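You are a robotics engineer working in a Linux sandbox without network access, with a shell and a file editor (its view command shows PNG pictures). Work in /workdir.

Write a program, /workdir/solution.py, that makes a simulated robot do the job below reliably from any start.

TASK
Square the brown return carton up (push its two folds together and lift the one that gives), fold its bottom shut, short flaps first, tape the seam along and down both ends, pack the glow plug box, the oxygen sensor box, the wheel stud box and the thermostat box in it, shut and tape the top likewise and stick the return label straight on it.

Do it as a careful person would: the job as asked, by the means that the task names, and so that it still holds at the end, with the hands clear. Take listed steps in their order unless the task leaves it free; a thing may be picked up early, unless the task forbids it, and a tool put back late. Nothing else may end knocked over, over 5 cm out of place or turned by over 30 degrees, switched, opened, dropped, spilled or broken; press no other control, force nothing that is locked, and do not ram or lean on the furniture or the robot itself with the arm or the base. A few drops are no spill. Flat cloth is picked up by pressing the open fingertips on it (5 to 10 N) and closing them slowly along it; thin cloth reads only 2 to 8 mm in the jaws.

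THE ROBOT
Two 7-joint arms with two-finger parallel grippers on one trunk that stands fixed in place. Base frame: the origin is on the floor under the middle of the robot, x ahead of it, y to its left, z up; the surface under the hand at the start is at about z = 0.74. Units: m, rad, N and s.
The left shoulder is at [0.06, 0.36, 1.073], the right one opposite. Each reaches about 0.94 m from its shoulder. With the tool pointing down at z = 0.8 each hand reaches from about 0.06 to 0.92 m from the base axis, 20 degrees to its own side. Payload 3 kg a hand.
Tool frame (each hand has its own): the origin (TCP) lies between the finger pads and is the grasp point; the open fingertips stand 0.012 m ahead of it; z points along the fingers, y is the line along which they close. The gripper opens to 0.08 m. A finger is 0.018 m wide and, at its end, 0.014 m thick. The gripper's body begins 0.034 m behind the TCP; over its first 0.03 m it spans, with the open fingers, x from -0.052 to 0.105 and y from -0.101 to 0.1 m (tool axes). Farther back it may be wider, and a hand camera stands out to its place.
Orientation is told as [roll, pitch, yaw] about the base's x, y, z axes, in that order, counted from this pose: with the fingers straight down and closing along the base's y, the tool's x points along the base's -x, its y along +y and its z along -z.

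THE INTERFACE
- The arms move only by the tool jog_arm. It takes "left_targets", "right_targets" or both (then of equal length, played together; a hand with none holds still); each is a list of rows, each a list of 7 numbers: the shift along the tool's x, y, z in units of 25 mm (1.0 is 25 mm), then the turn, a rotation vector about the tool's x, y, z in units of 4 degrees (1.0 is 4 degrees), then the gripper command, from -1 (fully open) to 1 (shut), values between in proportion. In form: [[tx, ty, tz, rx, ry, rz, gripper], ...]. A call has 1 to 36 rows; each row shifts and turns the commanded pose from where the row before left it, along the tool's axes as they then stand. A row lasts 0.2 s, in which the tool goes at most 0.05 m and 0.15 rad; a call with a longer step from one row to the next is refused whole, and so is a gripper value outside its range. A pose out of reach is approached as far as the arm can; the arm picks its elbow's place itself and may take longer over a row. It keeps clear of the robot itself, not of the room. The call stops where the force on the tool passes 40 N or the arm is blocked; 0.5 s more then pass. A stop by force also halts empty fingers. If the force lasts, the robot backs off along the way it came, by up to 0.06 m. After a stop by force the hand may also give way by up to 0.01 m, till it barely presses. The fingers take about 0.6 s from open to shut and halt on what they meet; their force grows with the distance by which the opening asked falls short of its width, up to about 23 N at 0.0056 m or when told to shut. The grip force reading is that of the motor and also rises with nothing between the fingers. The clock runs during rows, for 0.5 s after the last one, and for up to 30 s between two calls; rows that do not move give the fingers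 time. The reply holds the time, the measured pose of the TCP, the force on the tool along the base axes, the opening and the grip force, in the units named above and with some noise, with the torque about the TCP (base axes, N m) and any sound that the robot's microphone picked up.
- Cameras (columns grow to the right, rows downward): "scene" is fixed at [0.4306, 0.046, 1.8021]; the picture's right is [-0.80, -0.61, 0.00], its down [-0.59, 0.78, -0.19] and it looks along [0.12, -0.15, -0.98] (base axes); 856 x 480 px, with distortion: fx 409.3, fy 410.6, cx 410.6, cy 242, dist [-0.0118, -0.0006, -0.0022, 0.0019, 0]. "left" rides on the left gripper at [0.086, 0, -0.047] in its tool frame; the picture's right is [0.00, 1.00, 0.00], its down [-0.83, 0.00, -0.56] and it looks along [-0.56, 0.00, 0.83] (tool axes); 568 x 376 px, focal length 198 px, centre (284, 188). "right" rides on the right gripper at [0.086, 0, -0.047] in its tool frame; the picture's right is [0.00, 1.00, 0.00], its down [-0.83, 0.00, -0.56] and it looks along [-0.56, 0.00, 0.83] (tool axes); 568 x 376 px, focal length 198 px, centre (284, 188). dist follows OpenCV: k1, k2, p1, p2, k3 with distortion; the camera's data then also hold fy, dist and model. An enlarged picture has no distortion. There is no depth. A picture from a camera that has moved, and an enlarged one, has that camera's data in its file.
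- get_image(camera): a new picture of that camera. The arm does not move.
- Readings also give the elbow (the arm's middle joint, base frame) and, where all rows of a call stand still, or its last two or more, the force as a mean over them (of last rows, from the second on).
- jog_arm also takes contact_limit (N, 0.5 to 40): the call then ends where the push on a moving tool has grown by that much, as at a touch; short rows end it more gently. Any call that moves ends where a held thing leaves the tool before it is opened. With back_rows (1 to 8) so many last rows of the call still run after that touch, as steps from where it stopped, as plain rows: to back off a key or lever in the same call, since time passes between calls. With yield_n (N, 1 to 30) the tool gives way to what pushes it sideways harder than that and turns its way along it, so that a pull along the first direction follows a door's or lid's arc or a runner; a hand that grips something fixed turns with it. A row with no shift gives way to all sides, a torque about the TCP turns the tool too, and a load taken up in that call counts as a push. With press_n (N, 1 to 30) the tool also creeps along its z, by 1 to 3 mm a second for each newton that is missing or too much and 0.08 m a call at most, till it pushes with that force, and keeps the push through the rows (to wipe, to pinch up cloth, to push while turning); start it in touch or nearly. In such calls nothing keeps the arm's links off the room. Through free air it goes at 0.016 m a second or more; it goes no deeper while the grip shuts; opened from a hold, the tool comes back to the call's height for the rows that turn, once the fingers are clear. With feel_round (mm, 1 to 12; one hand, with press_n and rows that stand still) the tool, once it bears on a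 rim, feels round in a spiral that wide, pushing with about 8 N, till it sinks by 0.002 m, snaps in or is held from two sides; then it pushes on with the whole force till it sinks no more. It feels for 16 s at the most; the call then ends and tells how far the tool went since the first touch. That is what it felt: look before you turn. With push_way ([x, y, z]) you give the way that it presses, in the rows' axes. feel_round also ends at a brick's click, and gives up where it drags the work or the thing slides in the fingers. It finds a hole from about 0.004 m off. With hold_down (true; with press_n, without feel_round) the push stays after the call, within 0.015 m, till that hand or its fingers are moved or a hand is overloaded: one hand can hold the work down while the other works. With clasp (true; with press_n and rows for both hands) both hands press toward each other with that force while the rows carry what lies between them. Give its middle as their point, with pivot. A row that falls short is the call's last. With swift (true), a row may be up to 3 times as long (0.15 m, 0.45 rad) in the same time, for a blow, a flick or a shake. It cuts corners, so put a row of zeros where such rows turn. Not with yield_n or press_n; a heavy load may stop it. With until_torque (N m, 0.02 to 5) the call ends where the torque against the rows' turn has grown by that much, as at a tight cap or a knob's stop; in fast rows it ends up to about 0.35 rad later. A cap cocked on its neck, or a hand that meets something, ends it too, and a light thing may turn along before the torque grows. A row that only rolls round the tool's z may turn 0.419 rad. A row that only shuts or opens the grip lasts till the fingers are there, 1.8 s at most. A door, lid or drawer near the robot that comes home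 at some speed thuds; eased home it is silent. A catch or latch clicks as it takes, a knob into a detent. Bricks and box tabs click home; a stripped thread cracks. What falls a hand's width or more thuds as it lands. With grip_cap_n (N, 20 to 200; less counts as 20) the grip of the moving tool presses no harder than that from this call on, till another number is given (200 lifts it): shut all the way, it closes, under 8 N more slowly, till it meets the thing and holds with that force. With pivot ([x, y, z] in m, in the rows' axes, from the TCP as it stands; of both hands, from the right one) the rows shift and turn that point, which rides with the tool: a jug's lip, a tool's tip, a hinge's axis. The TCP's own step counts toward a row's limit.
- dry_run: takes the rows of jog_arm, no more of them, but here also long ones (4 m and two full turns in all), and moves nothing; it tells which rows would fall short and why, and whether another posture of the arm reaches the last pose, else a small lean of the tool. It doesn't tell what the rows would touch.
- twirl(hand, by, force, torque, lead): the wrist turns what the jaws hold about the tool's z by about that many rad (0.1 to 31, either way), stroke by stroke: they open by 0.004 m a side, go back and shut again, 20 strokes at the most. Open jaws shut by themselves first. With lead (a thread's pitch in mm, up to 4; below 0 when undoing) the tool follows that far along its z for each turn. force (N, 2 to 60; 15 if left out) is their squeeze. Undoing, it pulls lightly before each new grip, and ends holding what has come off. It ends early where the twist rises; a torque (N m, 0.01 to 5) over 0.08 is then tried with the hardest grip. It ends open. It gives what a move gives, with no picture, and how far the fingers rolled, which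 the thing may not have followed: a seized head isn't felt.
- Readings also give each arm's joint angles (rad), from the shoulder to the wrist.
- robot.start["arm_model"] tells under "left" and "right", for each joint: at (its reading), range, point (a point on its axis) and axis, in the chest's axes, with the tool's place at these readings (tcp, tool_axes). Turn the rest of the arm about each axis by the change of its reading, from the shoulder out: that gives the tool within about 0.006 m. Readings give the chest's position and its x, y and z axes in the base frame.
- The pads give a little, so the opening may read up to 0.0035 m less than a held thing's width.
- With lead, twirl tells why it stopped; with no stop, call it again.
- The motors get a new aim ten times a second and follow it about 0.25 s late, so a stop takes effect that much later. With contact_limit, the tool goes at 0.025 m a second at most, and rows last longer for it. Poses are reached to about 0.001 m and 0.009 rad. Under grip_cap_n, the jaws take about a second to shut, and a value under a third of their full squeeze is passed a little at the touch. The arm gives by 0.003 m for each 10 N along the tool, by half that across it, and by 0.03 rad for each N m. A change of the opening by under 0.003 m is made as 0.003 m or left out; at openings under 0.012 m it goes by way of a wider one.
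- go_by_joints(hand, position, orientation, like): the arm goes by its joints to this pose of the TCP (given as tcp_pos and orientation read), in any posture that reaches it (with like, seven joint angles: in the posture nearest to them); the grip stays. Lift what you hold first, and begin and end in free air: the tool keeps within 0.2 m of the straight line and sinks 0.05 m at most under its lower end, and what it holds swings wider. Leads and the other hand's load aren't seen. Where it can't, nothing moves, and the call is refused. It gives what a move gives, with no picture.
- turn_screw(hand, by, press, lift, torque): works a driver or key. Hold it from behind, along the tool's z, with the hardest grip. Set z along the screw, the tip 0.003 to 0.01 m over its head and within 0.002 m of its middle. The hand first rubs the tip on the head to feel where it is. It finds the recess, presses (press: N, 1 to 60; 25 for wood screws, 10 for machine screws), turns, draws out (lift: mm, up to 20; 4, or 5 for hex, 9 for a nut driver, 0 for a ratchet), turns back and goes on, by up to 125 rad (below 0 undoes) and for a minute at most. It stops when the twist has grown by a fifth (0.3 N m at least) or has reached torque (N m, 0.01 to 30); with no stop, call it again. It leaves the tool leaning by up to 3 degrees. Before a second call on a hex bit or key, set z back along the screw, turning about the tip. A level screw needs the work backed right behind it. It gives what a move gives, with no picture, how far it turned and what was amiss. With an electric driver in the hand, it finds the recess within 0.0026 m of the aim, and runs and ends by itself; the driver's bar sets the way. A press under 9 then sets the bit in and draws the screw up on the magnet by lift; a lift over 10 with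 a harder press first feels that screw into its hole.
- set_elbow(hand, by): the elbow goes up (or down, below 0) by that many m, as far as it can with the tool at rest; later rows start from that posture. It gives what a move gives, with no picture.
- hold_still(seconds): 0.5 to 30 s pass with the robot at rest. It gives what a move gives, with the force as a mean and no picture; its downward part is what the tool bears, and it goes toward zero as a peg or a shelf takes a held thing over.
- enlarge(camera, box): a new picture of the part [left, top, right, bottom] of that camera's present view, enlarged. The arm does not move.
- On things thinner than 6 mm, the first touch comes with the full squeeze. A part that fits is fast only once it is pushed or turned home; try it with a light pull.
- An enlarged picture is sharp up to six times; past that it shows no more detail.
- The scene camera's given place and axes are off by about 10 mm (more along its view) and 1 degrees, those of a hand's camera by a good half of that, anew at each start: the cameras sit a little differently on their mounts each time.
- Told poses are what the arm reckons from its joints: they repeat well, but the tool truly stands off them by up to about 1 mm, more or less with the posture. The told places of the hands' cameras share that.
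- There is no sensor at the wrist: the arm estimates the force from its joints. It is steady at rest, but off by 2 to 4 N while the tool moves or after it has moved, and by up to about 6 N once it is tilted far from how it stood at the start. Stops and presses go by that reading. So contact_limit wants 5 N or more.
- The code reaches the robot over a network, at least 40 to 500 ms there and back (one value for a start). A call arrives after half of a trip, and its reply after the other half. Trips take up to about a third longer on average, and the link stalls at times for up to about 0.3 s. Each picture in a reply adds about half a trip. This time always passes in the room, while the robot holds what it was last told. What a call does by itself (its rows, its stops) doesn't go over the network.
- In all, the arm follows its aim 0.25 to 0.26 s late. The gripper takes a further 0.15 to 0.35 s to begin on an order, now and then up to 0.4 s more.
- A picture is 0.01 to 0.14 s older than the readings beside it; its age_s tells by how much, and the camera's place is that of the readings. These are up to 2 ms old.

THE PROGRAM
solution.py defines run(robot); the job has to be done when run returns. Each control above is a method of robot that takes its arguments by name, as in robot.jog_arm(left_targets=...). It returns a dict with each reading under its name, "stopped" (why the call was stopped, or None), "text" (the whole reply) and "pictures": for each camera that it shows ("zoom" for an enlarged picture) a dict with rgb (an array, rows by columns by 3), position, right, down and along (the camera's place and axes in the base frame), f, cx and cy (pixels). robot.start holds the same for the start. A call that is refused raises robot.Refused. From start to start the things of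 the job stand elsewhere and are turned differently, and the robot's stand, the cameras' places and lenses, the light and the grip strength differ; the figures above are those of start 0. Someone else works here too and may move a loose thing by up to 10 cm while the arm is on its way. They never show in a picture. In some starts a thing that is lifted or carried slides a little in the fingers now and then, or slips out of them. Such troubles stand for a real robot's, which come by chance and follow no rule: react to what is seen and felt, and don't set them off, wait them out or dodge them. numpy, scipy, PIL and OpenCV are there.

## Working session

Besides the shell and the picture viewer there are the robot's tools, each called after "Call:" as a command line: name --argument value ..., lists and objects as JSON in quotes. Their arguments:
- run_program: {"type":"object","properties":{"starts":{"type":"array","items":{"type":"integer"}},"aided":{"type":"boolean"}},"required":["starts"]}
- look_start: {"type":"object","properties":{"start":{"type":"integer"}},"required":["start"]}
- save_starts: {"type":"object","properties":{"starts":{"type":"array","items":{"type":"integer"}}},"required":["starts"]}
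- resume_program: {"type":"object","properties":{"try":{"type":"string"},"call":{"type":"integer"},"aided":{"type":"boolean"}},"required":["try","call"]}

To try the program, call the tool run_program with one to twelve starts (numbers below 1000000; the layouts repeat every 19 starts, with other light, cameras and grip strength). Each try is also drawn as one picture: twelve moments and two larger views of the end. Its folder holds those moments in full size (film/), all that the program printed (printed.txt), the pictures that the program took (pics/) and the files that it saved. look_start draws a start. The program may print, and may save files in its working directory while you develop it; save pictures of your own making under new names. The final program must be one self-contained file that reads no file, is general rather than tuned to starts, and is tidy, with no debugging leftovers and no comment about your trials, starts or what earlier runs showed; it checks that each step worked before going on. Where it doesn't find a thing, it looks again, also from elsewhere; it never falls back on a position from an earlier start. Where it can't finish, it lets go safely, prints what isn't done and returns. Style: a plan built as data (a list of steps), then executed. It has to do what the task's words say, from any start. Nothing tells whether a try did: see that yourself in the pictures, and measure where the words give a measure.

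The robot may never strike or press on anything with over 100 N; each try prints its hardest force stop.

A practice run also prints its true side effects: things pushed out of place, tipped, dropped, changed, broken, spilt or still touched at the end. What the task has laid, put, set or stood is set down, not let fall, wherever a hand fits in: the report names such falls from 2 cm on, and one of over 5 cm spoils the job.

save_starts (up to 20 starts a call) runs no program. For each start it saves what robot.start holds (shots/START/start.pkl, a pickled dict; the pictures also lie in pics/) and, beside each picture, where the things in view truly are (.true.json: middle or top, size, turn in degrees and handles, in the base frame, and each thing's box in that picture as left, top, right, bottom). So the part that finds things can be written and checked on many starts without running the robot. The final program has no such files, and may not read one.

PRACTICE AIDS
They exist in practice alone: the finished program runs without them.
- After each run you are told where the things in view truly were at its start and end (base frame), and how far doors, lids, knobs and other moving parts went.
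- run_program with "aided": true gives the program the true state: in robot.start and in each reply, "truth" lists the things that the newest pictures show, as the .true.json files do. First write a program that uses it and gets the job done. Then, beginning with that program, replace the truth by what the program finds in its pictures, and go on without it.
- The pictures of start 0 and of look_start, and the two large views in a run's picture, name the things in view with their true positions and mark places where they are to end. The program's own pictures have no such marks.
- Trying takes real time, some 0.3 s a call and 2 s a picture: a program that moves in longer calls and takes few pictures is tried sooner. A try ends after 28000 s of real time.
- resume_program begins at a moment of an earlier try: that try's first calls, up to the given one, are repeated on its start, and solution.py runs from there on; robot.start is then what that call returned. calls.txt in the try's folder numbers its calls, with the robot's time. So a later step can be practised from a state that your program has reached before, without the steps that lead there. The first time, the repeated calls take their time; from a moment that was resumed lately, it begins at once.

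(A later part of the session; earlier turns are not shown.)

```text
truly, at the start (base frame, m): brown return carton middle [0.7, -0.065, 0.742], turned -90.0 degrees; glow plug box middle [0.552, 0.184, 0.754], turned 175.0 degrees; brown return carton inside top [0.655, -0.065, 0.828], turned -90.0 degrees; oxygen sensor box middle [0.688, 0.144, 0.762], turned -120.0 degrees; wheel stud box middle [0.594, 0.322, 0.76], turned -155.0 degrees; thermostat box middle [0.68, 0.349, 0.765], turned -151.0 degrees; return label middle [0.805, 0.195, 0.815], turned -90.0 degrees; brown return carton back bottom flap middle [0.606, -0.235, 0.752], turned to 0.0 degrees (shut 90.0, open 0.0); brown return carton back wall middle [0.7, -0.235, 0.752], turned to 178.0 degrees (shut 90.0, open 0.0); brown return carton front bottom flap middle [0.606, -0.065, 0.742], turned to 0.0 degrees (shut 90.0, open 0.0); brown return carton left bottom flap middle [0.61, -0.03, 0.749], turned to 0.0 degrees (shut 90.0, open 0.0); brown return carton left wall middle [0.7, -0.03, 0.749], turned to 2.0 degrees (shut 90.0, open 0.0); brown return carton back top flap middle [0.794, -0.235, 0.752], turned to 0.0 degrees (shut 90.0, open 0.0); brown return carton front top flap middle [0.794, -0.065, 0.742], turned to 0.0 degrees (shut 90.0, open 0.0); brown return carton left top flap middle [0.79, -0.03, 0.749], turned to 0.0 degrees (shut 90.0, open 0.0); label feeder middle [0.831, 0.195, 0.777], turned -90.0 degrees
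truly, at the end (base frame, m): brown return carton middle [0.705, -0.15, 0.792], turned -85.0 degrees; glow plug box middle [0.613, -0.088, 0.761], turned -171.0 degrees; brown return carton inside top [0.619, -0.158, 0.748], turned -85.0 degrees; oxygen sensor box middle [0.616, -0.24, 0.77], turned 5.0 degrees; wheel stud box middle [0.595, -0.164, 0.763], turned 5.0 degrees; thermostat box middle [0.664, -0.154, 0.768], turned 95.0 degrees; return label middle [0.805, 0.195, 0.815], turned -90.0 degrees; brown return carton left top flap middle [0.614, -0.082, 0.839], turned to 90.0 degrees (shut 90.0, open 0.0); brown return carton left wall middle [0.609, -0.039, 0.792], turned to 87.7 degrees (shut 90.0, open 0.0); red tape gun middle [0.694, -0.508, 0.978], turned 36.0 degrees; brown return carton front top flap middle [0.662, -0.154, 0.843], turned to 90.3 degrees (shut 90.0, open 0.0); brown return carton back top flap middle [0.576, -0.168, 0.843], turned to 90.3 degrees (shut 90.0, open 0.0); brown return carton left bottom flap middle [0.614, -0.082, 0.745], turned to 89.7 degrees (shut 90.0, open 0.0); brown return carton back wall middle [0.533, -0.171, 0.792], turned to 92.3 degrees (shut 90.0, open 0.0); brown return carton front bottom flap middle [0.662, -0.154, 0.742], turned to 90.0 degrees (shut 90.0, open 0.0); brown return carton back bottom flap middle [0.576, -0.168, 0.742], turned to 90.0 degrees (shut 90.0, open 0.0)
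truly, parts that move: brown return carton back bottom flap turns from 90 (shut) to 0 (open) degrees: 0 at the start, -1.5 to 90.3 on the way, 90 at the end; brown return carton back wall turns from 90 (shut) to 0 (open) degrees: 178 at the start, 45.4 to 178 on the way, 92.3 at the end; brown return carton front bottom flap turns from 90 (shut) to 0 (open) degrees: 0 at the start, -1.4 to 90.3 on the way, 90 at the end; brown return carton left bottom flap turns from 90 (shut) to 0 (open) degrees: 0 at the start, -1.5 to 144.2 on the way, 89.7 at the end; brown return carton left wall turns from 90 (shut) to 0 (open) degrees: 2 at the start, 2 to 134.6 on the way, 87.7 at the end; brown return carton back top flap turns from 90 (shut) to 0 (open) degrees: 0 at the start, -95.1 to 90.3 on the way, 90.3 at the end; brown return carton front top flap turns from 90 (shut) to 0 (open) degrees: 0 at the start, -76 to 90.3 on the way, 90.3 at the end; brown return carton left top flap turns from 90 (shut) to 0 (open) degrees: 0 at the start, -84.1 to 100.6 on the way, 90 at the end

start 82: the program ran to its end; ended at 1532 s after 973 calls; force stops 0; side effects: pr carton back top is still touched; pr carton front top is still touched; pr gun is still touched; picture: runs/092_start82/film.png
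truly, at the start (base frame, m): brown return carton middle [0.404, -0.193, 0.742], turned -87.0 degrees; glow plug box middle [0.305, 0.076, 0.754], turned 73.0 degrees; brown return carton inside top [0.36, -0.196, 0.828], turned -87.0 degrees; oxygen sensor box middle [0.425, 0.05, 0.762], turned -93.0 degrees; wheel stud box middle [0.359, 0.182, 0.76], turned -179.0 degrees; thermostat box middle [0.408, 0.255, 0.765], turned 1.0 degrees; return label middle [0.555, 0.095, 0.815], turned -90.0 degrees; label feeder middle [0.581, 0.095, 0.777], turned -90.0 degrees; brown return carton back top flap middle [0.508, -0.357, 0.752], turned to 0.0 degrees (shut 90.0, open 0.0); brown return carton back wall middle [0.415, -0.363, 0.752], turned to 178.0 degrees (shut 90.0, open 0.0); brown return carton front top flap middle [0.498, -0.187, 0.742], turned to 0.0 degrees (shut 90.0, open 0.0); brown return carton left top flap middle [0.492, -0.153, 0.749], turned to 0.0 degrees (shut 90.0, open 0.0); brown return carton left wall middle [0.402, -0.158, 0.749], turned to 2.0 degrees (shut 90.0, open 0.0); brown return carton back bottom flap middle [0.321, -0.368, 0.752], turned to 0.0 degrees (shut 90.0, open 0.0); brown return carton front bottom flap middle [0.311, -0.199, 0.742], turned to 0.0 degrees (shut 90.0, open 0.0); brown return carton left bottom flap middle [0.312, -0.164, 0.749], turned to 0.0 degrees (shut 90.0, open 0.0)
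truly, at the end (base frame, m): brown return carton middle [0.569, -0.25, 0.792], turned -89.0 degrees; glow plug box middle [0.491, -0.185, 0.761], turned 4.0 degrees; brown return carton inside top [0.483, -0.251, 0.748], turned -89.0 degrees; oxygen sensor box middle [0.486, -0.336, 0.77], turned -176.0 degrees; wheel stud box middle [0.464, -0.253, 0.763], turned 91.0 degrees; thermostat box middle [0.535, -0.251, 0.768], turned -88.0 degrees; return label middle [0.555, 0.095, 0.815], turned -90.0 degrees; brown return carton left top flap middle [0.483, -0.175, 0.839], turned to 89.9 degrees (shut 90.0, open 0.0); brown return carton left wall middle [0.481, -0.132, 0.792], turned to 88.3 degrees (shut 90.0, open 0.0); red tape gun middle [0.484, -0.313, 1.005], turned -91.0 degrees; brown return carton front top flap middle [0.526, -0.251, 0.843], turned to 90.1 degrees (shut 90.0, open 0.0); brown return carton back top flap middle [0.439, -0.257, 0.843], turned to 90.1 degrees (shut 90.0, open 0.0); brown return carton left bottom flap middle [0.483, -0.175, 0.745], turned to 89.7 degrees (shut 90.0, open 0.0); brown return carton back wall middle [0.396, -0.257, 0.792], turned to 91.7 degrees (shut 90.0, open 0.0); brown return carton front bottom flap middle [0.526, -0.251, 0.742], turned to 90.0 degrees (shut 90.0, open 0.0); brown return carton back bottom flap middle [0.439, -0.257, 0.742], turned to 90.0 degrees (shut 90.0, open 0.0)
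truly, parts that move: brown return carton back top flap turns from 90 (shut) to 0 (open) degrees: 0 at the start, -95.3 to 90.3 on the way, 90.1 at the end; brown return carton back wall turns from 90 (shut) to 0 (open) degrees: 178 at the start, 45.5 to 178 on the way, 91.7 at the end; brown return carton front top flap turns from 90 (shut) to 0 (open) degrees: 0 at the start, -73.4 to 90.3 on the way, 90.1 at the end; brown return carton left top flap turns from 90 (shut) to 0 (open) degrees: 0 at the start, -83 to 102 on the way, 89.9 at the end; brown return carton left wall turns from 90 (shut) to 0 (open) degrees: 2 at the start, 2 to 134.5 on the way, 88.3 at the end; brown return carton back bottom flap turns from 90 (shut) to 0 (open) degrees: 0 at the start, 0 to 90.3 on the way, 90 at the end; brown return carton front bottom flap turns from 90 (shut) to 0 (open) degrees: 0 at the start, 0 to 90.3 on the way, 90 at the end; brown return carton left bottom flap turns from 90 (shut) to 0 (open) degrees: 0 at the start, -1.3 to 143.3 on the way, 89.7 at the end

start 84: the program ran to its end; ended at 727 s after 494 calls; force stops 0; side effects: pr carton back bottom is still touched; pr carton front bottom is still touched; pr gun is still touched; picture: runs/092_start84/film.png
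truly, at the start (base frame, m): brown return carton middle [0.742, -0.166, 0.742], turned -93.0 degrees; glow plug box middle [0.603, 0.112, 0.754], turned -115.0 degrees; brown return carton inside top [0.698, -0.164, 0.828], turned -93.0 degrees; oxygen sensor box middle [0.635, 0.235, 0.762], turned -16.0 degrees; wheel stud box middle [0.738, 0.109, 0.76], turned 43.0 degrees; thermostat box middle [0.726, 0.011, 0.765], turned -116.0 degrees; return label middle [0.874, 0.045, 0.815], turned -105.0 degrees; brown return carton front bottom flap middle [0.649, -0.161, 0.742], turned to 0.0 degrees (shut 90.0, open 0.0); brown return carton back bottom flap middle [0.64, -0.331, 0.752], turned to 0.0 degrees (shut 90.0, open 0.0); brown return carton left bottom flap middle [0.654, -0.126, 0.749], turned to 0.0 degrees (shut 90.0, open 0.0); brown return carton back wall middle [0.734, -0.336, 0.752], turned to 178.0 degrees (shut 90.0, open 0.0); brown return carton left wall middle [0.744, -0.131, 0.749], turned to 2.0 degrees (shut 90.0, open 0.0); brown return carton front top flap middle [0.836, -0.171, 0.742], turned to 0.0 degrees (shut 90.0, open 0.0); brown return carton left top flap middle [0.834, -0.136, 0.749], turned to 0.0 degrees (shut 90.0, open 0.0); brown return carton back top flap middle [0.827, -0.341, 0.752], turned to 0.0 degrees (shut 90.0, open 0.0); label feeder middle [0.9, 0.039, 0.777], turned -105.0 degrees
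truly, at the end (base frame, m): brown return carton middle [0.576, -0.158, 0.876], turned -82.0 degrees; glow plug box middle [0.767, 0.24, 0.754], turned -115.0 degrees; brown return carton inside top [0.662, -0.146, 0.921], turned -82.0 degrees; oxygen sensor box middle [0.635, 0.235, 0.762], turned -16.0 degrees; wheel stud box middle [0.709, 0.321, 0.76], turned -12.0 degrees; thermostat box middle [0.73, 0.139, 0.765], turned -114.0 degrees; return label middle [0.874, 0.045, 0.815], turned -105.0 degrees; brown return carton left bottom flap middle [0.65, -0.072, 0.923], turned to 90.0 degrees (shut 90.0, open 0.0); brown return carton left wall middle [0.646, -0.029, 0.876], turned to 87.7 degrees (shut 90.0, open 0.0); red tape gun middle [0.742, -0.492, 0.981], turned 41.0 degrees; brown return carton front bottom flap middle [0.619, -0.152, 0.927], turned to 90.3 degrees (shut 90.0, open 0.0); brown return carton back bottom flap middle [0.706, -0.147, 0.927], turned to 90.3 degrees (shut 90.0, open 0.0); brown return carton back wall middle [0.749, -0.141, 0.876], turned to 92.3 degrees (shut 90.0, open 0.0); brown return carton left top flap middle [0.646, -0.029, 0.787], turned to -0.1 degrees (shut 90.0, open 0.0); brown return carton right bottom flap middle [0.675, -0.227, 0.923], turned to 90.0 degrees (shut 90.0, open 0.0); brown return carton back top flap middle [0.748, -0.141, 0.783], turned to 1.0 degrees (shut 90.0, open 0.0)
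truly, parts that move: brown return carton front bottom flap turns from 90 (shut) to 0 (open) degrees: 0 at the start, 0 to 90.3 on the way, 90.3 at the end; brown return carton back bottom flap turns from 90 (shut) to 0 (open) degrees: 0 at the start, 0 to 90.3 on the way, 90.3 at the end; brown return carton left bottom flap turns from 90 (shut) to 0 (open) degrees: 0 at the start, -1.7 to 145.3 on the way, 90 at the end; brown return carton back wall turns from 90 (shut) to 0 (open) degrees: 178 at the start, 46.4 to 178 on the way, 92.3 at the end; brown return carton left wall turns from 90 (shut) to 0 (open) degrees: 2 at the start, 2 to 133.6 on the way, 87.7 at the end; brown return carton front top flap turns from 90 (shut) to 0 (open) degrees: 0 at the start, 0 to 1.4 on the way, 0.7 at the end; brown return carton left top flap turns from 90 (shut) to 0 (open) degrees: 0 at the start, -0.1 to 0 on the way, -0.1 at the end; brown return carton back top flap turns from 90 (shut) to 0 (open) degrees: 0 at the start, 0 to 1.6 on the way, 1 at the end

start 86: the program ran to its end; ended at 752 s after 470 calls; force stops 0; side effects: pr carton back bottom is still touched; pr carton front bottom is still touched; pr gun is still touched; picture: runs/092_start86/film.png
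truly, at the start (base frame, m): brown return carton middle [0.69, -0.203, 0.742], turned -74.0 degrees; glow plug box middle [0.593, 0.064, 0.754], turned -88.0 degrees; brown return carton inside top [0.647, -0.216, 0.828], turned -74.0 degrees; oxygen sensor box middle [0.706, 0.0, 0.762], turned 163.0 degrees; wheel stud box middle [0.717, 0.092, 0.76], turned 92.0 degrees; thermostat box middle [0.681, 0.289, 0.765], turned 15.0 degrees; return label middle [0.83, 0.093, 0.815], turned -88.0 degrees; brown return carton left bottom flap middle [0.593, -0.195, 0.749], turned to 0.0 degrees (shut 90.0, open 0.0); brown return carton front bottom flap middle [0.6, -0.23, 0.742], turned to 0.0 degrees (shut 90.0, open 0.0); brown return carton back bottom flap middle [0.648, -0.393, 0.752], turned to 0.0 degrees (shut 90.0, open 0.0); label feeder middle [0.856, 0.094, 0.777], turned -88.0 degrees; brown return carton left wall middle [0.68, -0.169, 0.749], turned to 2.0 degrees (shut 90.0, open 0.0); brown return carton back wall middle [0.738, -0.366, 0.752], turned to 178.0 degrees (shut 90.0, open 0.0)
truly, at the end (base frame, m): brown return carton middle [0.543, -0.173, 0.876], turned -82.0 degrees; glow plug box middle [0.561, 0.12, 0.754], turned -133.0 degrees; brown return carton inside top [0.629, -0.161, 0.921], turned -82.0 degrees; oxygen sensor box middle [0.801, 0.261, 0.762], turned 163.0 degrees; wheel stud box middle [0.701, 0.161, 0.76], turned 92.0 degrees; thermostat box middle [0.681, 0.289, 0.765], turned 15.0 degrees; return label middle [0.83, 0.093, 0.815], turned -88.0 degrees; brown return carton left bottom flap middle [0.617, -0.087, 0.923], turned to 90.0 degrees (shut 90.0, open 0.0); brown return carton left wall middle [0.612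, -0.044, 0.876], turned to 87.7 degrees (shut 90.0, open 0.0); red tape gun middle [0.693, -0.512, 0.978], turned 36.0 degrees; brown return carton front bottom flap middle [0.586, -0.167, 0.927], turned to 90.3 degrees (shut 90.0, open 0.0); brown return carton back bottom flap middle [0.673, -0.161, 0.927], turned to 90.3 degrees (shut 90.0, open 0.0); brown return carton back wall middle [0.716, -0.155, 0.876], turned to 92.3 degrees (shut 90.0, open 0.0); brown return carton left top flap middle [0.612, -0.044, 0.787], turned to -0.1 degrees (shut 90.0, open 0.0); brown return carton right bottom flap middle [0.642, -0.242, 0.923], turned to 90.0 degrees (shut 90.0, open 0.0); brown return carton back top flap middle [0.714, -0.156, 0.783], turned to 1.6 degrees (shut 90.0, open 0.0)
truly, parts that move: brown return carton left bottom flap turns from 90 (shut) to 0 (open) degrees: 0 at the start, -2.1 to 145.6 on the way, 90 at the end; brown return carton front bottom flap turns from 90 (shut) to 0 (open) degrees: 0 at the start, 0 to 90.3 on the way, 90.3 at the end; brown return carton back bottom flap turns from 90 (shut) to 0 (open) degrees: 0 at the start, 0 to 90.3 on the way, 90.3 at the end; brown return carton left wall turns from 90 (shut) to 0 (open) degrees: 2 at the start, 2 to 134.9 on the way, 87.7 at the end; brown return carton back wall turns from 90 (shut) to 0 (open) degrees: 178 at the start, 45.1 to 178 on the way, 92.3 at the end; brown return carton back top flap turns from 90 (shut) to 0 (open) degrees: 0 at the start, 0 to 2.1 on the way, 1.6 at the end; brown return carton left top flap turns from 90 (shut) to 0 (open) degrees: 0 at the start, -0.1 to 0 on the way, -0.1 at the end; brown return carton front top flap turns from 90 (shut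) to 0 (open) degrees: 0 at the start, -0.1 to 1.3 on the way, 1.2 at the end

start 90: the program ran to its end; ended at 671 s after 405 calls; force stops 0; side effects: pr carton back bottom is still touched; pr carton front bottom is still touched; pr gun is still touched; picture: runs/092_start90/film.png
truly, at the start (base frame, m): brown return carton middle [0.568, -0.111, 0.742], turned -81.0 degrees; glow plug box middle [0.603, 0.12, 0.754], turned -102.0 degrees; brown return carton inside top [0.523, -0.118, 0.828], turned -81.0 degrees; oxygen sensor box middle [0.523, 0.293, 0.762], turned -149.0 degrees; wheel stud box middle [0.646, 0.28, 0.76], turned -98.0 degrees; thermostat box middle [0.512, 0.183, 0.765], turned 178.0 degrees; return label middle [0.737, 0.144, 0.815], turned -100.0 degrees; brown return carton left wall middle [0.562, -0.076, 0.749], turned to 2.0 degrees (shut 90.0, open 0.0); brown return carton front top flap middle [0.66, -0.096, 0.742], turned to 0.0 degrees (shut 90.0, open 0.0); brown return carton left top flap middle [0.651, -0.062, 0.749], turned to 0.0 degrees (shut 90.0, open 0.0); brown return carton back wall middle [0.594, -0.279, 0.752], turned to 178.0 degrees (shut 90.0, open 0.0); brown return carton front bottom flap middle [0.475, -0.126, 0.742], turned to 0.0 degrees (shut 90.0, open 0.0); brown return carton left bottom flap middle [0.473, -0.091, 0.749], turned to 0.0 degrees (shut 90.0, open 0.0); brown return carton back top flap middle [0.687, -0.264, 0.752], turned to 0.0 degrees (shut 90.0, open 0.0); brown return carton back bottom flap middle [0.502, -0.294, 0.752], turned to 0.0 degrees (shut 90.0, open 0.0); label feeder middle [0.763, 0.139, 0.777], turned -100.0 degrees
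truly, at the end (base frame, m): brown return carton middle [0.497, -0.211, 0.876], turned -80.0 degrees; glow plug box middle [0.587, 0.164, 0.754], turned -12.0 degrees; brown return carton inside top [0.582, -0.195, 0.921], turned -80.0 degrees; oxygen sensor box middle [0.523, 0.293, 0.762], turned -149.0 degrees; wheel stud box middle [0.646, 0.28, 0.76], turned -98.0 degrees; thermostat box middle [0.463, 0.38, 0.765], turned 178.0 degrees; return label middle [0.737, 0.144, 0.815], turned -100.0 degrees; brown return carton left bottom flap middle [0.567, -0.121, 0.923], turned to 90.0 degrees (shut 90.0, open 0.0); brown return carton left wall middle [0.561, -0.078, 0.876], turned to 87.7 degrees (shut 90.0, open 0.0); red tape gun middle [0.589, -0.551, 0.978], turned 34.0 degrees; brown return carton front bottom flap middle [0.539, -0.203, 0.927], turned to 90.3 degrees (shut 90.0, open 0.0); brown return carton back bottom flap middle [0.626, -0.194, 0.927], turned to 90.3 degrees (shut 90.0, open 0.0); brown return carton back wall middle [0.669, -0.186, 0.876], turned to 92.3 degrees (shut 90.0, open 0.0); brown return carton left top flap middle [0.561, -0.078, 0.787], turned to -0.1 degrees (shut 90.0, open 0.0); brown return carton right bottom flap middle [0.598, -0.276, 0.923], turned to 90.0 degrees (shut 90.0, open 0.0); brown return carton front top flap middle [0.497, -0.211, 0.783], turned to 0.3 degrees (shut 90.0, open 0.0)
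truly, parts that move: brown return carton left wall turns from 90 (shut) to 0 (open) degrees: 2 at the start, 2 to 134.5 on the way, 87.7 at the end; brown return carton front top flap turns from 90 (shut) to 0 (open) degrees: 0 at the start, -1 to 1.4 on the way, 0.3 at the end; brown return carton left top flap turns from 90 (shut) to 0 (open) degrees: 0 at the start, -0.1 to 0 on the way, -0.1 at the end; brown return carton back wall turns from 90 (shut) to 0 (open) degrees: 178 at the start, 45.5 to 178 on the way, 92.3 at the end; brown return carton front bottom flap turns from 90 (shut) to 0 (open) degrees: 0 at the start, 0 to 90.3 on the way, 90.3 at the end; brown return carton left bottom flap turns from 90 (shut) to 0 (open) degrees: 0 at the start, -0.7 to 143.5 on the way, 90 at the end; brown return carton back top flap turns from 90 (shut) to 0 (open) degrees: 0 at the start, 0 to 3 on the way, 0.6 at the end; brown return carton back bottom flap turns from 90 (shut) to 0 (open) degrees: 0 at the start, 0 to 90.3 on the way, 90.3 at the end

start 91: the program ran to its end; ended at 733 s after 453 calls; force stops 0; side effects: pr carton back bottom is still touched; pr carton front bottom is still touched; pr gun is still touched; picture: runs/092_start91/film.png
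truly, at the start (base frame, m): brown return carton middle [0.563, -0.284, 0.742], turned -77.0 degrees; glow plug box middle [0.519, -0.042, 0.754], turned -88.0 degrees; brown return carton inside top [0.52, -0.295, 0.828], turned -77.0 degrees; oxygen sensor box middle [0.62, -0.094, 0.762], turned -2.0 degrees; wheel stud box middle [0.536, 0.118, 0.76], turned -141.0 degrees; thermostat box middle [0.668, -0.004, 0.765], turned 104.0 degrees; return label middle [0.783, 0.01, 0.815], turned -99.0 degrees; brown return carton back wall middle [0.603, -0.449, 0.752], turned to 178.0 degrees (shut 90.0, open 0.0); brown return carton back bottom flap middle [0.511, -0.471, 0.752], turned to 0.0 degrees (shut 90.0, open 0.0); brown return carton back top flap middle [0.694, -0.428, 0.752], turned to 0.0 degrees (shut 90.0, open 0.0); brown return carton left wall middle [0.555, -0.25, 0.749], turned to 2.0 degrees (shut 90.0, open 0.0); brown return carton front bottom flap middle [0.472, -0.306, 0.742], turned to 0.0 degrees (shut 90.0, open 0.0); brown return carton left bottom flap middle [0.468, -0.271, 0.749], turned to 0.0 degrees (shut 90.0, open 0.0); brown return carton front top flap middle [0.655, -0.262, 0.742], turned to 0.0 degrees (shut 90.0, open 0.0); brown return carton left top flap middle [0.643, -0.229, 0.749], turned to 0.0 degrees (shut 90.0, open 0.0); label feeder middle [0.808, 0.006, 0.777], turned -99.0 degrees
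truly, at the end (base frame, m): brown return carton middle [0.483, -0.211, 0.876], turned -80.0 degrees; glow plug box middle [0.574, 0.22, 0.754], turned -44.0 degrees; brown return carton inside top [0.568, -0.196, 0.921], turned -80.0 degrees; oxygen sensor box middle [0.715, 0.201, 0.762], turned -2.0 degrees; wheel stud box middle [0.536, 0.118, 0.76], turned -141.0 degrees; thermostat box middle [0.673, 0.1, 0.765], turned 149.0 degrees; return label middle [0.783, 0.01, 0.815], turned -99.0 degrees; brown return carton left bottom flap middle [0.553, -0.122, 0.923], turned to 90.0 degrees (shut 90.0, open 0.0); brown return carton left wall middle [0.547, -0.079, 0.876], turned to 87.7 degrees (shut 90.0, open 0.0); red tape gun middle [0.644, -0.546, 0.979], turned 37.0 degrees; brown return carton front bottom flap middle [0.525, -0.204, 0.927], turned to 90.3 degrees (shut 90.0, open 0.0); brown return carton back bottom flap middle [0.612, -0.194, 0.927], turned to 90.3 degrees (shut 90.0, open 0.0); brown return carton back wall middle [0.655, -0.186, 0.876], turned to 92.3 degrees (shut 90.0, open 0.0); brown return carton left top flap middle [0.547, -0.079, 0.787], turned to -0.1 degrees (shut 90.0, open 0.0); brown return carton right bottom flap middle [0.585, -0.276, 0.923], turned to 90.7 degrees (shut 90.0, open 0.0); brown return carton front top flap middle [0.483, -0.211, 0.783], turned to 0.9 degrees (shut 90.0, open 0.0)
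truly, parts that move: brown return carton back wall turns from 90 (shut) to 0 (open) degrees: 178 at the start, 45.9 to 178 on the way, 92.3 at the end; brown return carton back bottom flap turns from 90 (shut) to 0 (open) degrees: 0 at the start, 0 to 90.3 on the way, 90.3 at the end; brown return carton back top flap turns from 90 (shut) to 0 (open) degrees: 0 at the start, 0 to 5.8 on the way, 0.4 at the end; brown return carton left wall turns from 90 (shut) to 0 (open) degrees: 2 at the start, 2 to 134.1 on the way, 87.7 at the end; brown return carton front bottom flap turns from 90 (shut) to 0 (open) degrees: 0 at the start, 0 to 90.3 on the way, 90.3 at the end; brown return carton left bottom flap turns from 90 (shut) to 0 (open) degrees: 0 at the start, -0.3 to 144.2 on the way, 90 at the end; brown return carton front top flap turns from 90 (shut) to 0 (open) degrees: 0 at the start, -3.3 to 1.3 on the way, 0.9 at the end; brown return carton left top flap turns from 90 (shut) to 0 (open) degrees: 0 at the start, -0.1 to 0 on the way, -0.1 at the end

start 92: the program ran to its end; ended at 750 s after 446 calls; force stops 0; side effects: pr carton back bottom is still touched; pr carton front bottom is still touched; pr gun is still touched; picture: runs/092_start92/film.png
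truly, at the start (base frame, m): brown return carton middle [0.597, -0.182, 0.742], turned -89.0 degrees; glow plug box middle [0.622, 0.156, 0.754], turned -122.0 degrees; brown return carton inside top [0.552, -0.183, 0.828], turned -89.0 degrees; oxygen sensor box middle [0.657, 0.015, 0.762], turned -176.0 degrees; wheel stud box middle [0.697, 0.277, 0.76], turned -57.0 degrees; thermostat box middle [0.534, 0.049, 0.765], turned 1.0 degrees; return label middle [0.771, 0.076, 0.815], turned -74.0 degrees; brown return carton back bottom flap middle [0.507, -0.354, 0.752], turned to 0.0 degrees (shut 90.0, open 0.0); brown return carton back wall middle [0.6, -0.352, 0.752], turned to 178.0 degrees (shut 90.0, open 0.0); brown return carton front bottom flap middle [0.503, -0.184, 0.742], turned to 0.0 degrees (shut 90.0, open 0.0); brown return carton left bottom flap middle [0.506, -0.149, 0.749], turned to 0.0 degrees (shut 90.0, open 0.0); brown return carton left wall middle [0.596, -0.147, 0.749], turned to 2.0 degrees (shut 90.0, open 0.0); brown return carton back top flap middle [0.694, -0.35, 0.752], turned to 0.0 degrees (shut 90.0, open 0.0); brown return carton front top flap middle [0.691, -0.18, 0.742], turned to 0.0 degrees (shut 90.0, open 0.0); brown return carton left top flap middle [0.686, -0.145, 0.749], turned to 0.0 degrees (shut 90.0, open 0.0); label feeder middle [0.796, 0.083, 0.777], turned -74.0 degrees
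truly, at the end (base frame, m): brown return carton middle [0.492, -0.224, 0.876], turned -81.0 degrees; glow plug box middle [0.615, 0.16, 0.754], turned -77.0 degrees; brown return carton inside top [0.577, -0.211, 0.921], turned -81.0 degrees; oxygen sensor box middle [0.571, 0.281, 0.762], turned -175.0 degrees; wheel stud box middle [0.697, 0.277, 0.76], turned -57.0 degrees; thermostat box middle [0.513, 0.181, 0.765], turned 1.0 degrees; return label middle [0.771, 0.076, 0.815], turned -74.0 degrees; brown return carton left bottom flap middle [0.564, -0.137, 0.923], turned to 90.0 degrees (shut 90.0, open 0.0); brown return carton left wall middle [0.559, -0.094, 0.876], turned to 87.8 degrees (shut 90.0, open 0.0); red tape gun middle [0.641, -0.564, 0.977], turned 34.0 degrees; brown return carton front bottom flap middle [0.534, -0.218, 0.927], turned to 90.3 degrees (shut 90.0, open 0.0); brown return carton back bottom flap middle [0.622, -0.21, 0.927], turned to 90.3 degrees (shut 90.0, open 0.0); brown return carton back wall middle [0.664, -0.204, 0.876], turned to 92.2 degrees (shut 90.0, open 0.0); brown return carton left top flap middle [0.559, -0.094, 0.787], turned to -0.1 degrees (shut 90.0, open 0.0); brown return carton right bottom flap middle [0.592, -0.292, 0.923], turned to 90.3 degrees (shut 90.0, open 0.0); brown return carton back top flap middle [0.663, -0.204, 0.783], turned to 1.2 degrees (shut 90.0, open 0.0)
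truly, parts that move: brown return carton back bottom flap turns from 90 (shut) to 0 (open) degrees: 0 at the start, 0 to 90.3 on the way, 90.3 at the end; brown return carton back wall turns from 90 (shut) to 0 (open) degrees: 178 at the start, 45.3 to 178 on the way, 92.2 at the end; brown return carton front bottom flap turns from 90 (shut) to 0 (open) degrees: 0 at the start, 0 to 90.3 on the way, 90.3 at the end; brown return carton left bottom flap turns from 90 (shut) to 0 (open) degrees: 0 at the start, -1.8 to 145.2 on the way, 90 at the end; brown return carton left wall turns from 90 (shut) to 0 (open) degrees: 2 at the start, 2 to 134.7 on the way, 87.8 at the end; brown return carton back top flap turns from 90 (shut) to 0 (open) degrees: 0 at the start, -0.1 to 4.7 on the way, 1.2 at the end; brown return carton front top flap turns from 90 (shut) to 0 (open) degrees: 0 at the start, -2.8 to 1.4 on the way, 1.2 at the end; brown return carton left top flap turns from 90 (shut) to 0 (open) degrees: 0 at the start, -0.1 to 0 on the way, -0.1 at the end

start 76: the program ran to its end; ended at 668 s after 455 calls; force stops 0; side effects: pr carton back bottom is still touched; pr carton front bottom is still touched; pr gun is still touched; picture: runs/092_start76/film.png
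truly, at the start (base frame, m): brown return carton middle [0.6, -0.165, 0.742], turned -90.0 degrees; glow plug box middle [0.655, 0.221, 0.754], turned 79.0 degrees; brown return carton inside top [0.555, -0.165, 0.828], turned -90.0 degrees; oxygen sensor box middle [0.597, 0.029, 0.762], turned 47.0 degrees; wheel stud box middle [0.492, 0.152, 0.76], turned 50.0 degrees; thermostat box middle [0.486, 0.035, 0.765], turned 131.0 degrees; return label middle [0.705, 0.095, 0.815], turned -90.0 degrees; brown return carton front bottom flap middle [0.506, -0.165, 0.742], turned to 0.0 degrees (shut 90.0, open 0.0); brown return carton left bottom flap middle [0.51, -0.13, 0.749], turned to 0.0 degrees (shut 90.0, open 0.0); brown return carton back bottom flap middle [0.506, -0.335, 0.752], turned to 0.0 degrees (shut 90.0, open 0.0); brown return carton left wall middle [0.6, -0.13, 0.749], turned to 2.0 degrees (shut 90.0, open 0.0); brown return carton back wall middle [0.6, -0.335, 0.752], turned to 178.0 degrees (shut 90.0, open 0.0); label feeder middle [0.731, 0.095, 0.777], turned -90.0 degrees; brown return carton left top flap middle [0.69, -0.13, 0.749], turned to 0.0 degrees (shut 90.0, open 0.0); brown return carton front top flap middle [0.694, -0.165, 0.742], turned to 0.0 degrees (shut 90.0, open 0.0); brown return carton back top flap middle [0.694, -0.335, 0.752], turned to 0.0 degrees (shut 90.0, open 0.0)
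truly, at the end (base frame, m): brown return carton middle [0.488, -0.236, 0.876], turned -81.0 degrees; glow plug box middle [0.661, 0.279, 0.754], turned 79.0 degrees; brown return carton inside top [0.574, -0.222, 0.921], turned -81.0 degrees; oxygen sensor box middle [0.78, 0.239, 0.762], turned 47.0 degrees; wheel stud box middle [0.492, 0.152, 0.76], turned 50.0 degrees; thermostat box middle [0.541, 0.241, 0.765], turned 131.0 degrees; return label middle [0.705, 0.095, 0.815], turned -90.0 degrees; brown return carton left bottom flap middle [0.56, -0.148, 0.923], turned to 90.0 degrees (shut 90.0, open 0.0); brown return carton left wall middle [0.555, -0.105, 0.876], turned to 87.7 degrees (shut 90.0, open 0.0); red tape gun middle [0.588, -0.577, 0.977], turned 33.0 degrees; brown return carton front bottom flap middle [0.531, -0.229, 0.927], turned to 90.3 degrees (shut 90.0, open 0.0); brown return carton back bottom flap middle [0.618, -0.222, 0.927], turned to 90.3 degrees (shut 90.0, open 0.0); brown return carton back wall middle [0.66, -0.215, 0.876], turned to 92.3 degrees (shut 90.0, open 0.0); brown return carton left top flap middle [0.555, -0.105, 0.787], turned to -0.1 degrees (shut 90.0, open 0.0); brown return carton right bottom flap middle [0.588, -0.303, 0.923], turned to 90.9 degrees (shut 90.0, open 0.0); brown return carton front top flap middle [0.488, -0.236, 0.783], turned to 0.4 degrees (shut 90.0, open 0.0)
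truly, parts that move: brown return carton front bottom flap turns from 90 (shut) to 0 (open) degrees: 0 at the start, 0 to 90.3 on the way, 90.3 at the end; brown return carton left bottom flap turns from 90 (shut) to 0 (open) degrees: 0 at the start, -0.6 to 147.1 on the way, 90 at the end; brown return carton back bottom flap turns from 90 (shut) to 0 (open) degrees: 0 at the start, 0 to 90.3 on the way, 90.3 at the end; brown return carton left wall turns from 90 (shut) to 0 (open) degrees: 2 at the start, 2 to 133.9 on the way, 87.7 at the end; brown return carton back wall turns from 90 (shut) to 0 (open) degrees: 178 at the start, 46.1 to 178 on the way, 92.3 at the end; brown return carton left top flap turns from 90 (shut) to 0 (open) degrees: 0 at the start, -0.1 to 0 on the way, -0.1 at the end; brown return carton front top flap turns from 90 (shut) to 0 (open) degrees: 0 at the start, 0 to 1.9 on the way, 0.4 at the end; brown return carton back top flap turns from 90 (shut) to 0 (open) degrees: 0 at the start, 0 to 1.6 on the way, 0.7 at the end

start 81: the program ran to its end; ended at 322 s after 214 calls; force stops 0; side effects: none; picture: runs/092_start81/film.png
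truly, at the start (base frame, m): brown return carton middle [0.683, -0.201, 0.742], turned -89.0 degrees; glow plug box middle [0.507, 0.062, 0.754], turned 46.0 degrees; brown return carton inside top [0.638, -0.202, 0.828], turned -89.0 degrees; oxygen sensor box middle [0.744, -0.025, 0.762], turned -5.0 degrees; wheel stud box middle [0.539, 0.178, 0.76], turned -129.0 degrees; thermostat box middle [0.621, 0.009, 0.765], turned 96.0 degrees; return label middle [0.729, 0.139, 0.815], turned -117.0 degrees; brown return carton left bottom flap middle [0.592, -0.168, 0.749], turned to 0.0 degrees (shut 90.0, open 0.0); brown return carton front bottom flap middle [0.589, -0.204, 0.742], turned to 0.0 degrees (shut 90.0, open 0.0); brown return carton back bottom flap middle [0.593, -0.374, 0.752], turned to 0.0 degrees (shut 90.0, open 0.0); label feeder middle [0.752, 0.127, 0.777], turned -117.0 degrees; brown return carton left wall middle [0.682, -0.166, 0.749], turned to 2.0 degrees (shut 90.0, open 0.0); brown return carton right bottom flap middle [0.598, -0.409, 0.745], turned to -0.0 degrees (shut 90.0, open 0.0); brown return carton back wall middle [0.687, -0.371, 0.752], turned to 178.0 degrees (shut 90.0, open 0.0); brown return carton right wall middle [0.688, -0.407, 0.745], turned to 2.0 degrees (shut 90.0, open 0.0); brown return carton left top flap middle [0.772, -0.164, 0.749], turned to 0.0 degrees (shut 90.0, open 0.0)
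truly, at the end (base frame, m): brown return carton middle [0.683, -0.201, 0.742], turned -89.0 degrees; glow plug box middle [0.514, 0.281, 0.754], turned 46.0 degrees; brown return carton inside top [0.638, -0.202, 0.828], turned -89.0 degrees; oxygen sensor box middle [0.744, -0.025, 0.762], turned -5.0 degrees; wheel stud box middle [0.539, 0.178, 0.76], turned -129.0 degrees; thermostat box middle [0.632, 0.239, 0.765], turned 97.0 degrees; return label middle [0.729, 0.139, 0.815], turned -117.0 degrees; label feeder middle [0.752, 0.127, 0.777], turned -117.0 degrees; brown return carton left wall middle [0.682, -0.166, 0.749], turned to 2.0 degrees (shut 90.0, open 0.0); brown return carton left top flap middle [0.772, -0.164, 0.749], turned to 0.0 degrees (shut 90.0, open 0.0); brown return carton left bottom flap middle [0.592, -0.168, 0.749], turned to 0.0 degrees (shut 90.0, open 0.0); brown return carton front top flap middle [0.777, -0.199, 0.742], turned to 0.0 degrees (shut 90.0, open 0.0); brown return carton front bottom flap middle [0.589, -0.204, 0.742], turned to 0.0 degrees (shut 90.0, open 0.0); leaflet middle [0.985, -0.242, 0.873], turned -73.0 degrees
truly, parts that move: brown return carton left bottom flap turns from 90 (shut) to 0 (open) degrees: 0 at the start, 0 to 0 on the way, 0 at the end; brown return carton front bottom flap turns from 90 (shut) to 0 (open) degrees: 0 at the start, 0 to 0 on the way, 0 at the end; brown return carton back bottom flap turns from 90 (shut) to 0 (open) degrees: 0 at the start, 0 to 0 on the way, 0 at the end; brown return carton left wall turns from 90 (shut) to 0 (open) degrees: 2 at the start, 2 to 2 on the way, 2 at the end; brown return carton right bottom flap turns from 90 (shut) to 0 (open) degrees: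 -0 at the start, -0 to -0 on the way, -0 at the end; brown return carton back wall turns from 90 (shut) to 0 (open) degrees: 178 at the start, 178 to 178 on the way, 178 at the end; brown return carton right wall turns from 90 (shut) to 0 (open) degrees: 2 at the start, 2 to 2 on the way, 2 at the end; brown return carton left top flap turns from 90 (shut) to 0 (open) degrees: 0 at the start, 0 to 0 on the way, 0 at the end
```

```bash
cd /workdir; dev/LL 7
```

```text
##### 092_start73
   REFUSED go_by_joints it found no way there; nothing moved
TROUBLE the right arm finds no way into its posture
ef script(job): steps(job)
RuntimeError: TIRED

#505   S fail bbf=90 carton=[-88,3,136]/-81/90 fbf=90 lw=88 rbf=90 red=[8,-354,237]/34/81
END 505 t=908
##### 092_start74
   REFUSED go_by_joints it found no way there; nothing moved
TROUBLE the right arm finds no way into its posture
ef script(job): steps(job)
RuntimeError: TIRED

#425   S fail bbf=90 carton=[-89,4,136]/-80/90 fbf=90 lbf=90 lw=88 rbf=90 red=[-10,-354,237]/33/81
END 425 t=751
##### 092_start75
TROUBLE the tape gun is nowhere to be seen
#480   S trouble478 bbf=52 carton=[-90,2,136]/-81/90 fbf=53 lbf=90 lw=88 rbf=89
Traceback (most recent call last):
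<run_path>.Trouble: GAVE UP

#490   S fail carton=[-90,2,136]/-81/90
END 490 t=766
##### 092_start76
   REFUSED go_by_joints it found no way there; nothing moved
TROUBLE the right arm finds no way into its posture
ef script(job): steps(job)
RuntimeError: TIRED

#442   S fail bbf=90 carton=[-87,2,136]/-81/90 fbf=90 lbf=90 lw=88 rbf=91 red=[-44,-351,237]/33/84
END 442 t=668
##### 092_start77
   REFUSED go_by_joints it found no way there; nothing moved
TROUBLE the right arm finds no way into its posture
ef script(job): steps(job)
RuntimeError: TIRED

#822   S fail bbf=90 btf=90 carton=[84,4,52]/-85/90 fbf=90 ftf=90 glow=[-3,73,21]/-171/0 lbf=90 ltf=90 lw=88 oxygen=[-11,-79,30]/5/0 red=[48,-351,239]/36/78 thermostat=[43,3,28]/95/0 wheel=[-27,-2,23]/5/0
END 822 t=1491
##### 092_start81
#206   see oxygen sensor box hover room 10 NONE
TROUBLE the oxygen sensor box was not where it had been seen
ef script(job): steps(job)
RuntimeError: TIRED

#214   S fail carton=[683,-201,742]/-89/0 oxygen=[744,-25,762]/-5/0 wheel=[539,178,760]/-129/0
END 214 t=321
##### 092_start82
  seam z=0.8 F=6.0 True  seam z=-0.0 F=10.2 True#964   !jog_arm right hand out of reach, approached as far as the arm can: row 5 (row 5: the arm would meet the other arm; short by 0.003 m and 0.0 rad)
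TROUBLE a move was cut short: right hand out of reach, approached as far as the arm can: row 5 (row 5: the arm would meet the other arm; short by 0.003 m and 0.0 rad)
ef script(job): steps(job)
RuntimeError: TIRED

#966   S fail bbf=90 btf=90 carton=[86,2,52]/-89/90 fbf=90 ftf=90 glow=[8,67,21]/4/0 lbf=90 ltf=90 lw=88 oxygen=[2,-84,30]/-176/0 red=[1,-61,265]/-91/90 thermostat=[52,1,28]/-88/0 wheel=[-19,-1,23]/91/0
END 966 t=1532
##### 092_start84
   REFUSED go_by_joints it found no way there; nothing moved
TROUBLE the right arm finds no way into its posture
ef script(job): steps(job)
RuntimeError: TIRED

#481   S fail bbf=90 carton=[-88,3,136]/-82/90 fbf=90 lbf=90 lw=88 rbf=90 red=[33,-351,241]/41/74
END 481 t=726
##### 092_start86
   REFUSED go_by_joints it found no way there; nothing moved
TROUBLE the right arm finds no way into its posture
ef script(job): steps(job)
RuntimeError: TIRED

#458   S fail bbf=90 carton=[-88,1,136]/-82/90 fbf=90 lbf=90 lw=88 rbf=90 red=[17,-354,238]/36/79
END 458 t=752
##### 092_start90
   REFUSED go_by_joints it found no way there; nothing moved
TROUBLE the right arm finds no way into its posture
ef script(job): steps(job)
RuntimeError: TIRED

#393   S fail bbf=90 carton=[-87,3,136]/-80/90 fbf=90 lbf=90 lw=88 rbf=90 red=[-58,-348,238]/33/84
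END 393 t=670
##### 092_start91
   REFUSED go_by_joints it found no way there; nothing moved
TROUBLE the right arm finds no way into its posture
ef script(job): steps(job)
RuntimeError: TIRED

#441   S fail bbf=90 carton=[-87,-1,136]/-80/90 fbf=90 lbf=90 lw=88 rbf=91 red=[13,-359,239]/37/80
END 441 t=732
##### 092_start92
   REFUSED go_by_joints it found no way there; nothing moved
TROUBLE the right arm finds no way into its posture
ef script(job): steps(job)
RuntimeError: TIRED

#434   S fail bbf=90 carton=[-87,3,136]/-81/90 fbf=90 lbf=90 lw=88 rbf=90 red=[11,-356,237]/34/81
END 434 t=749
```

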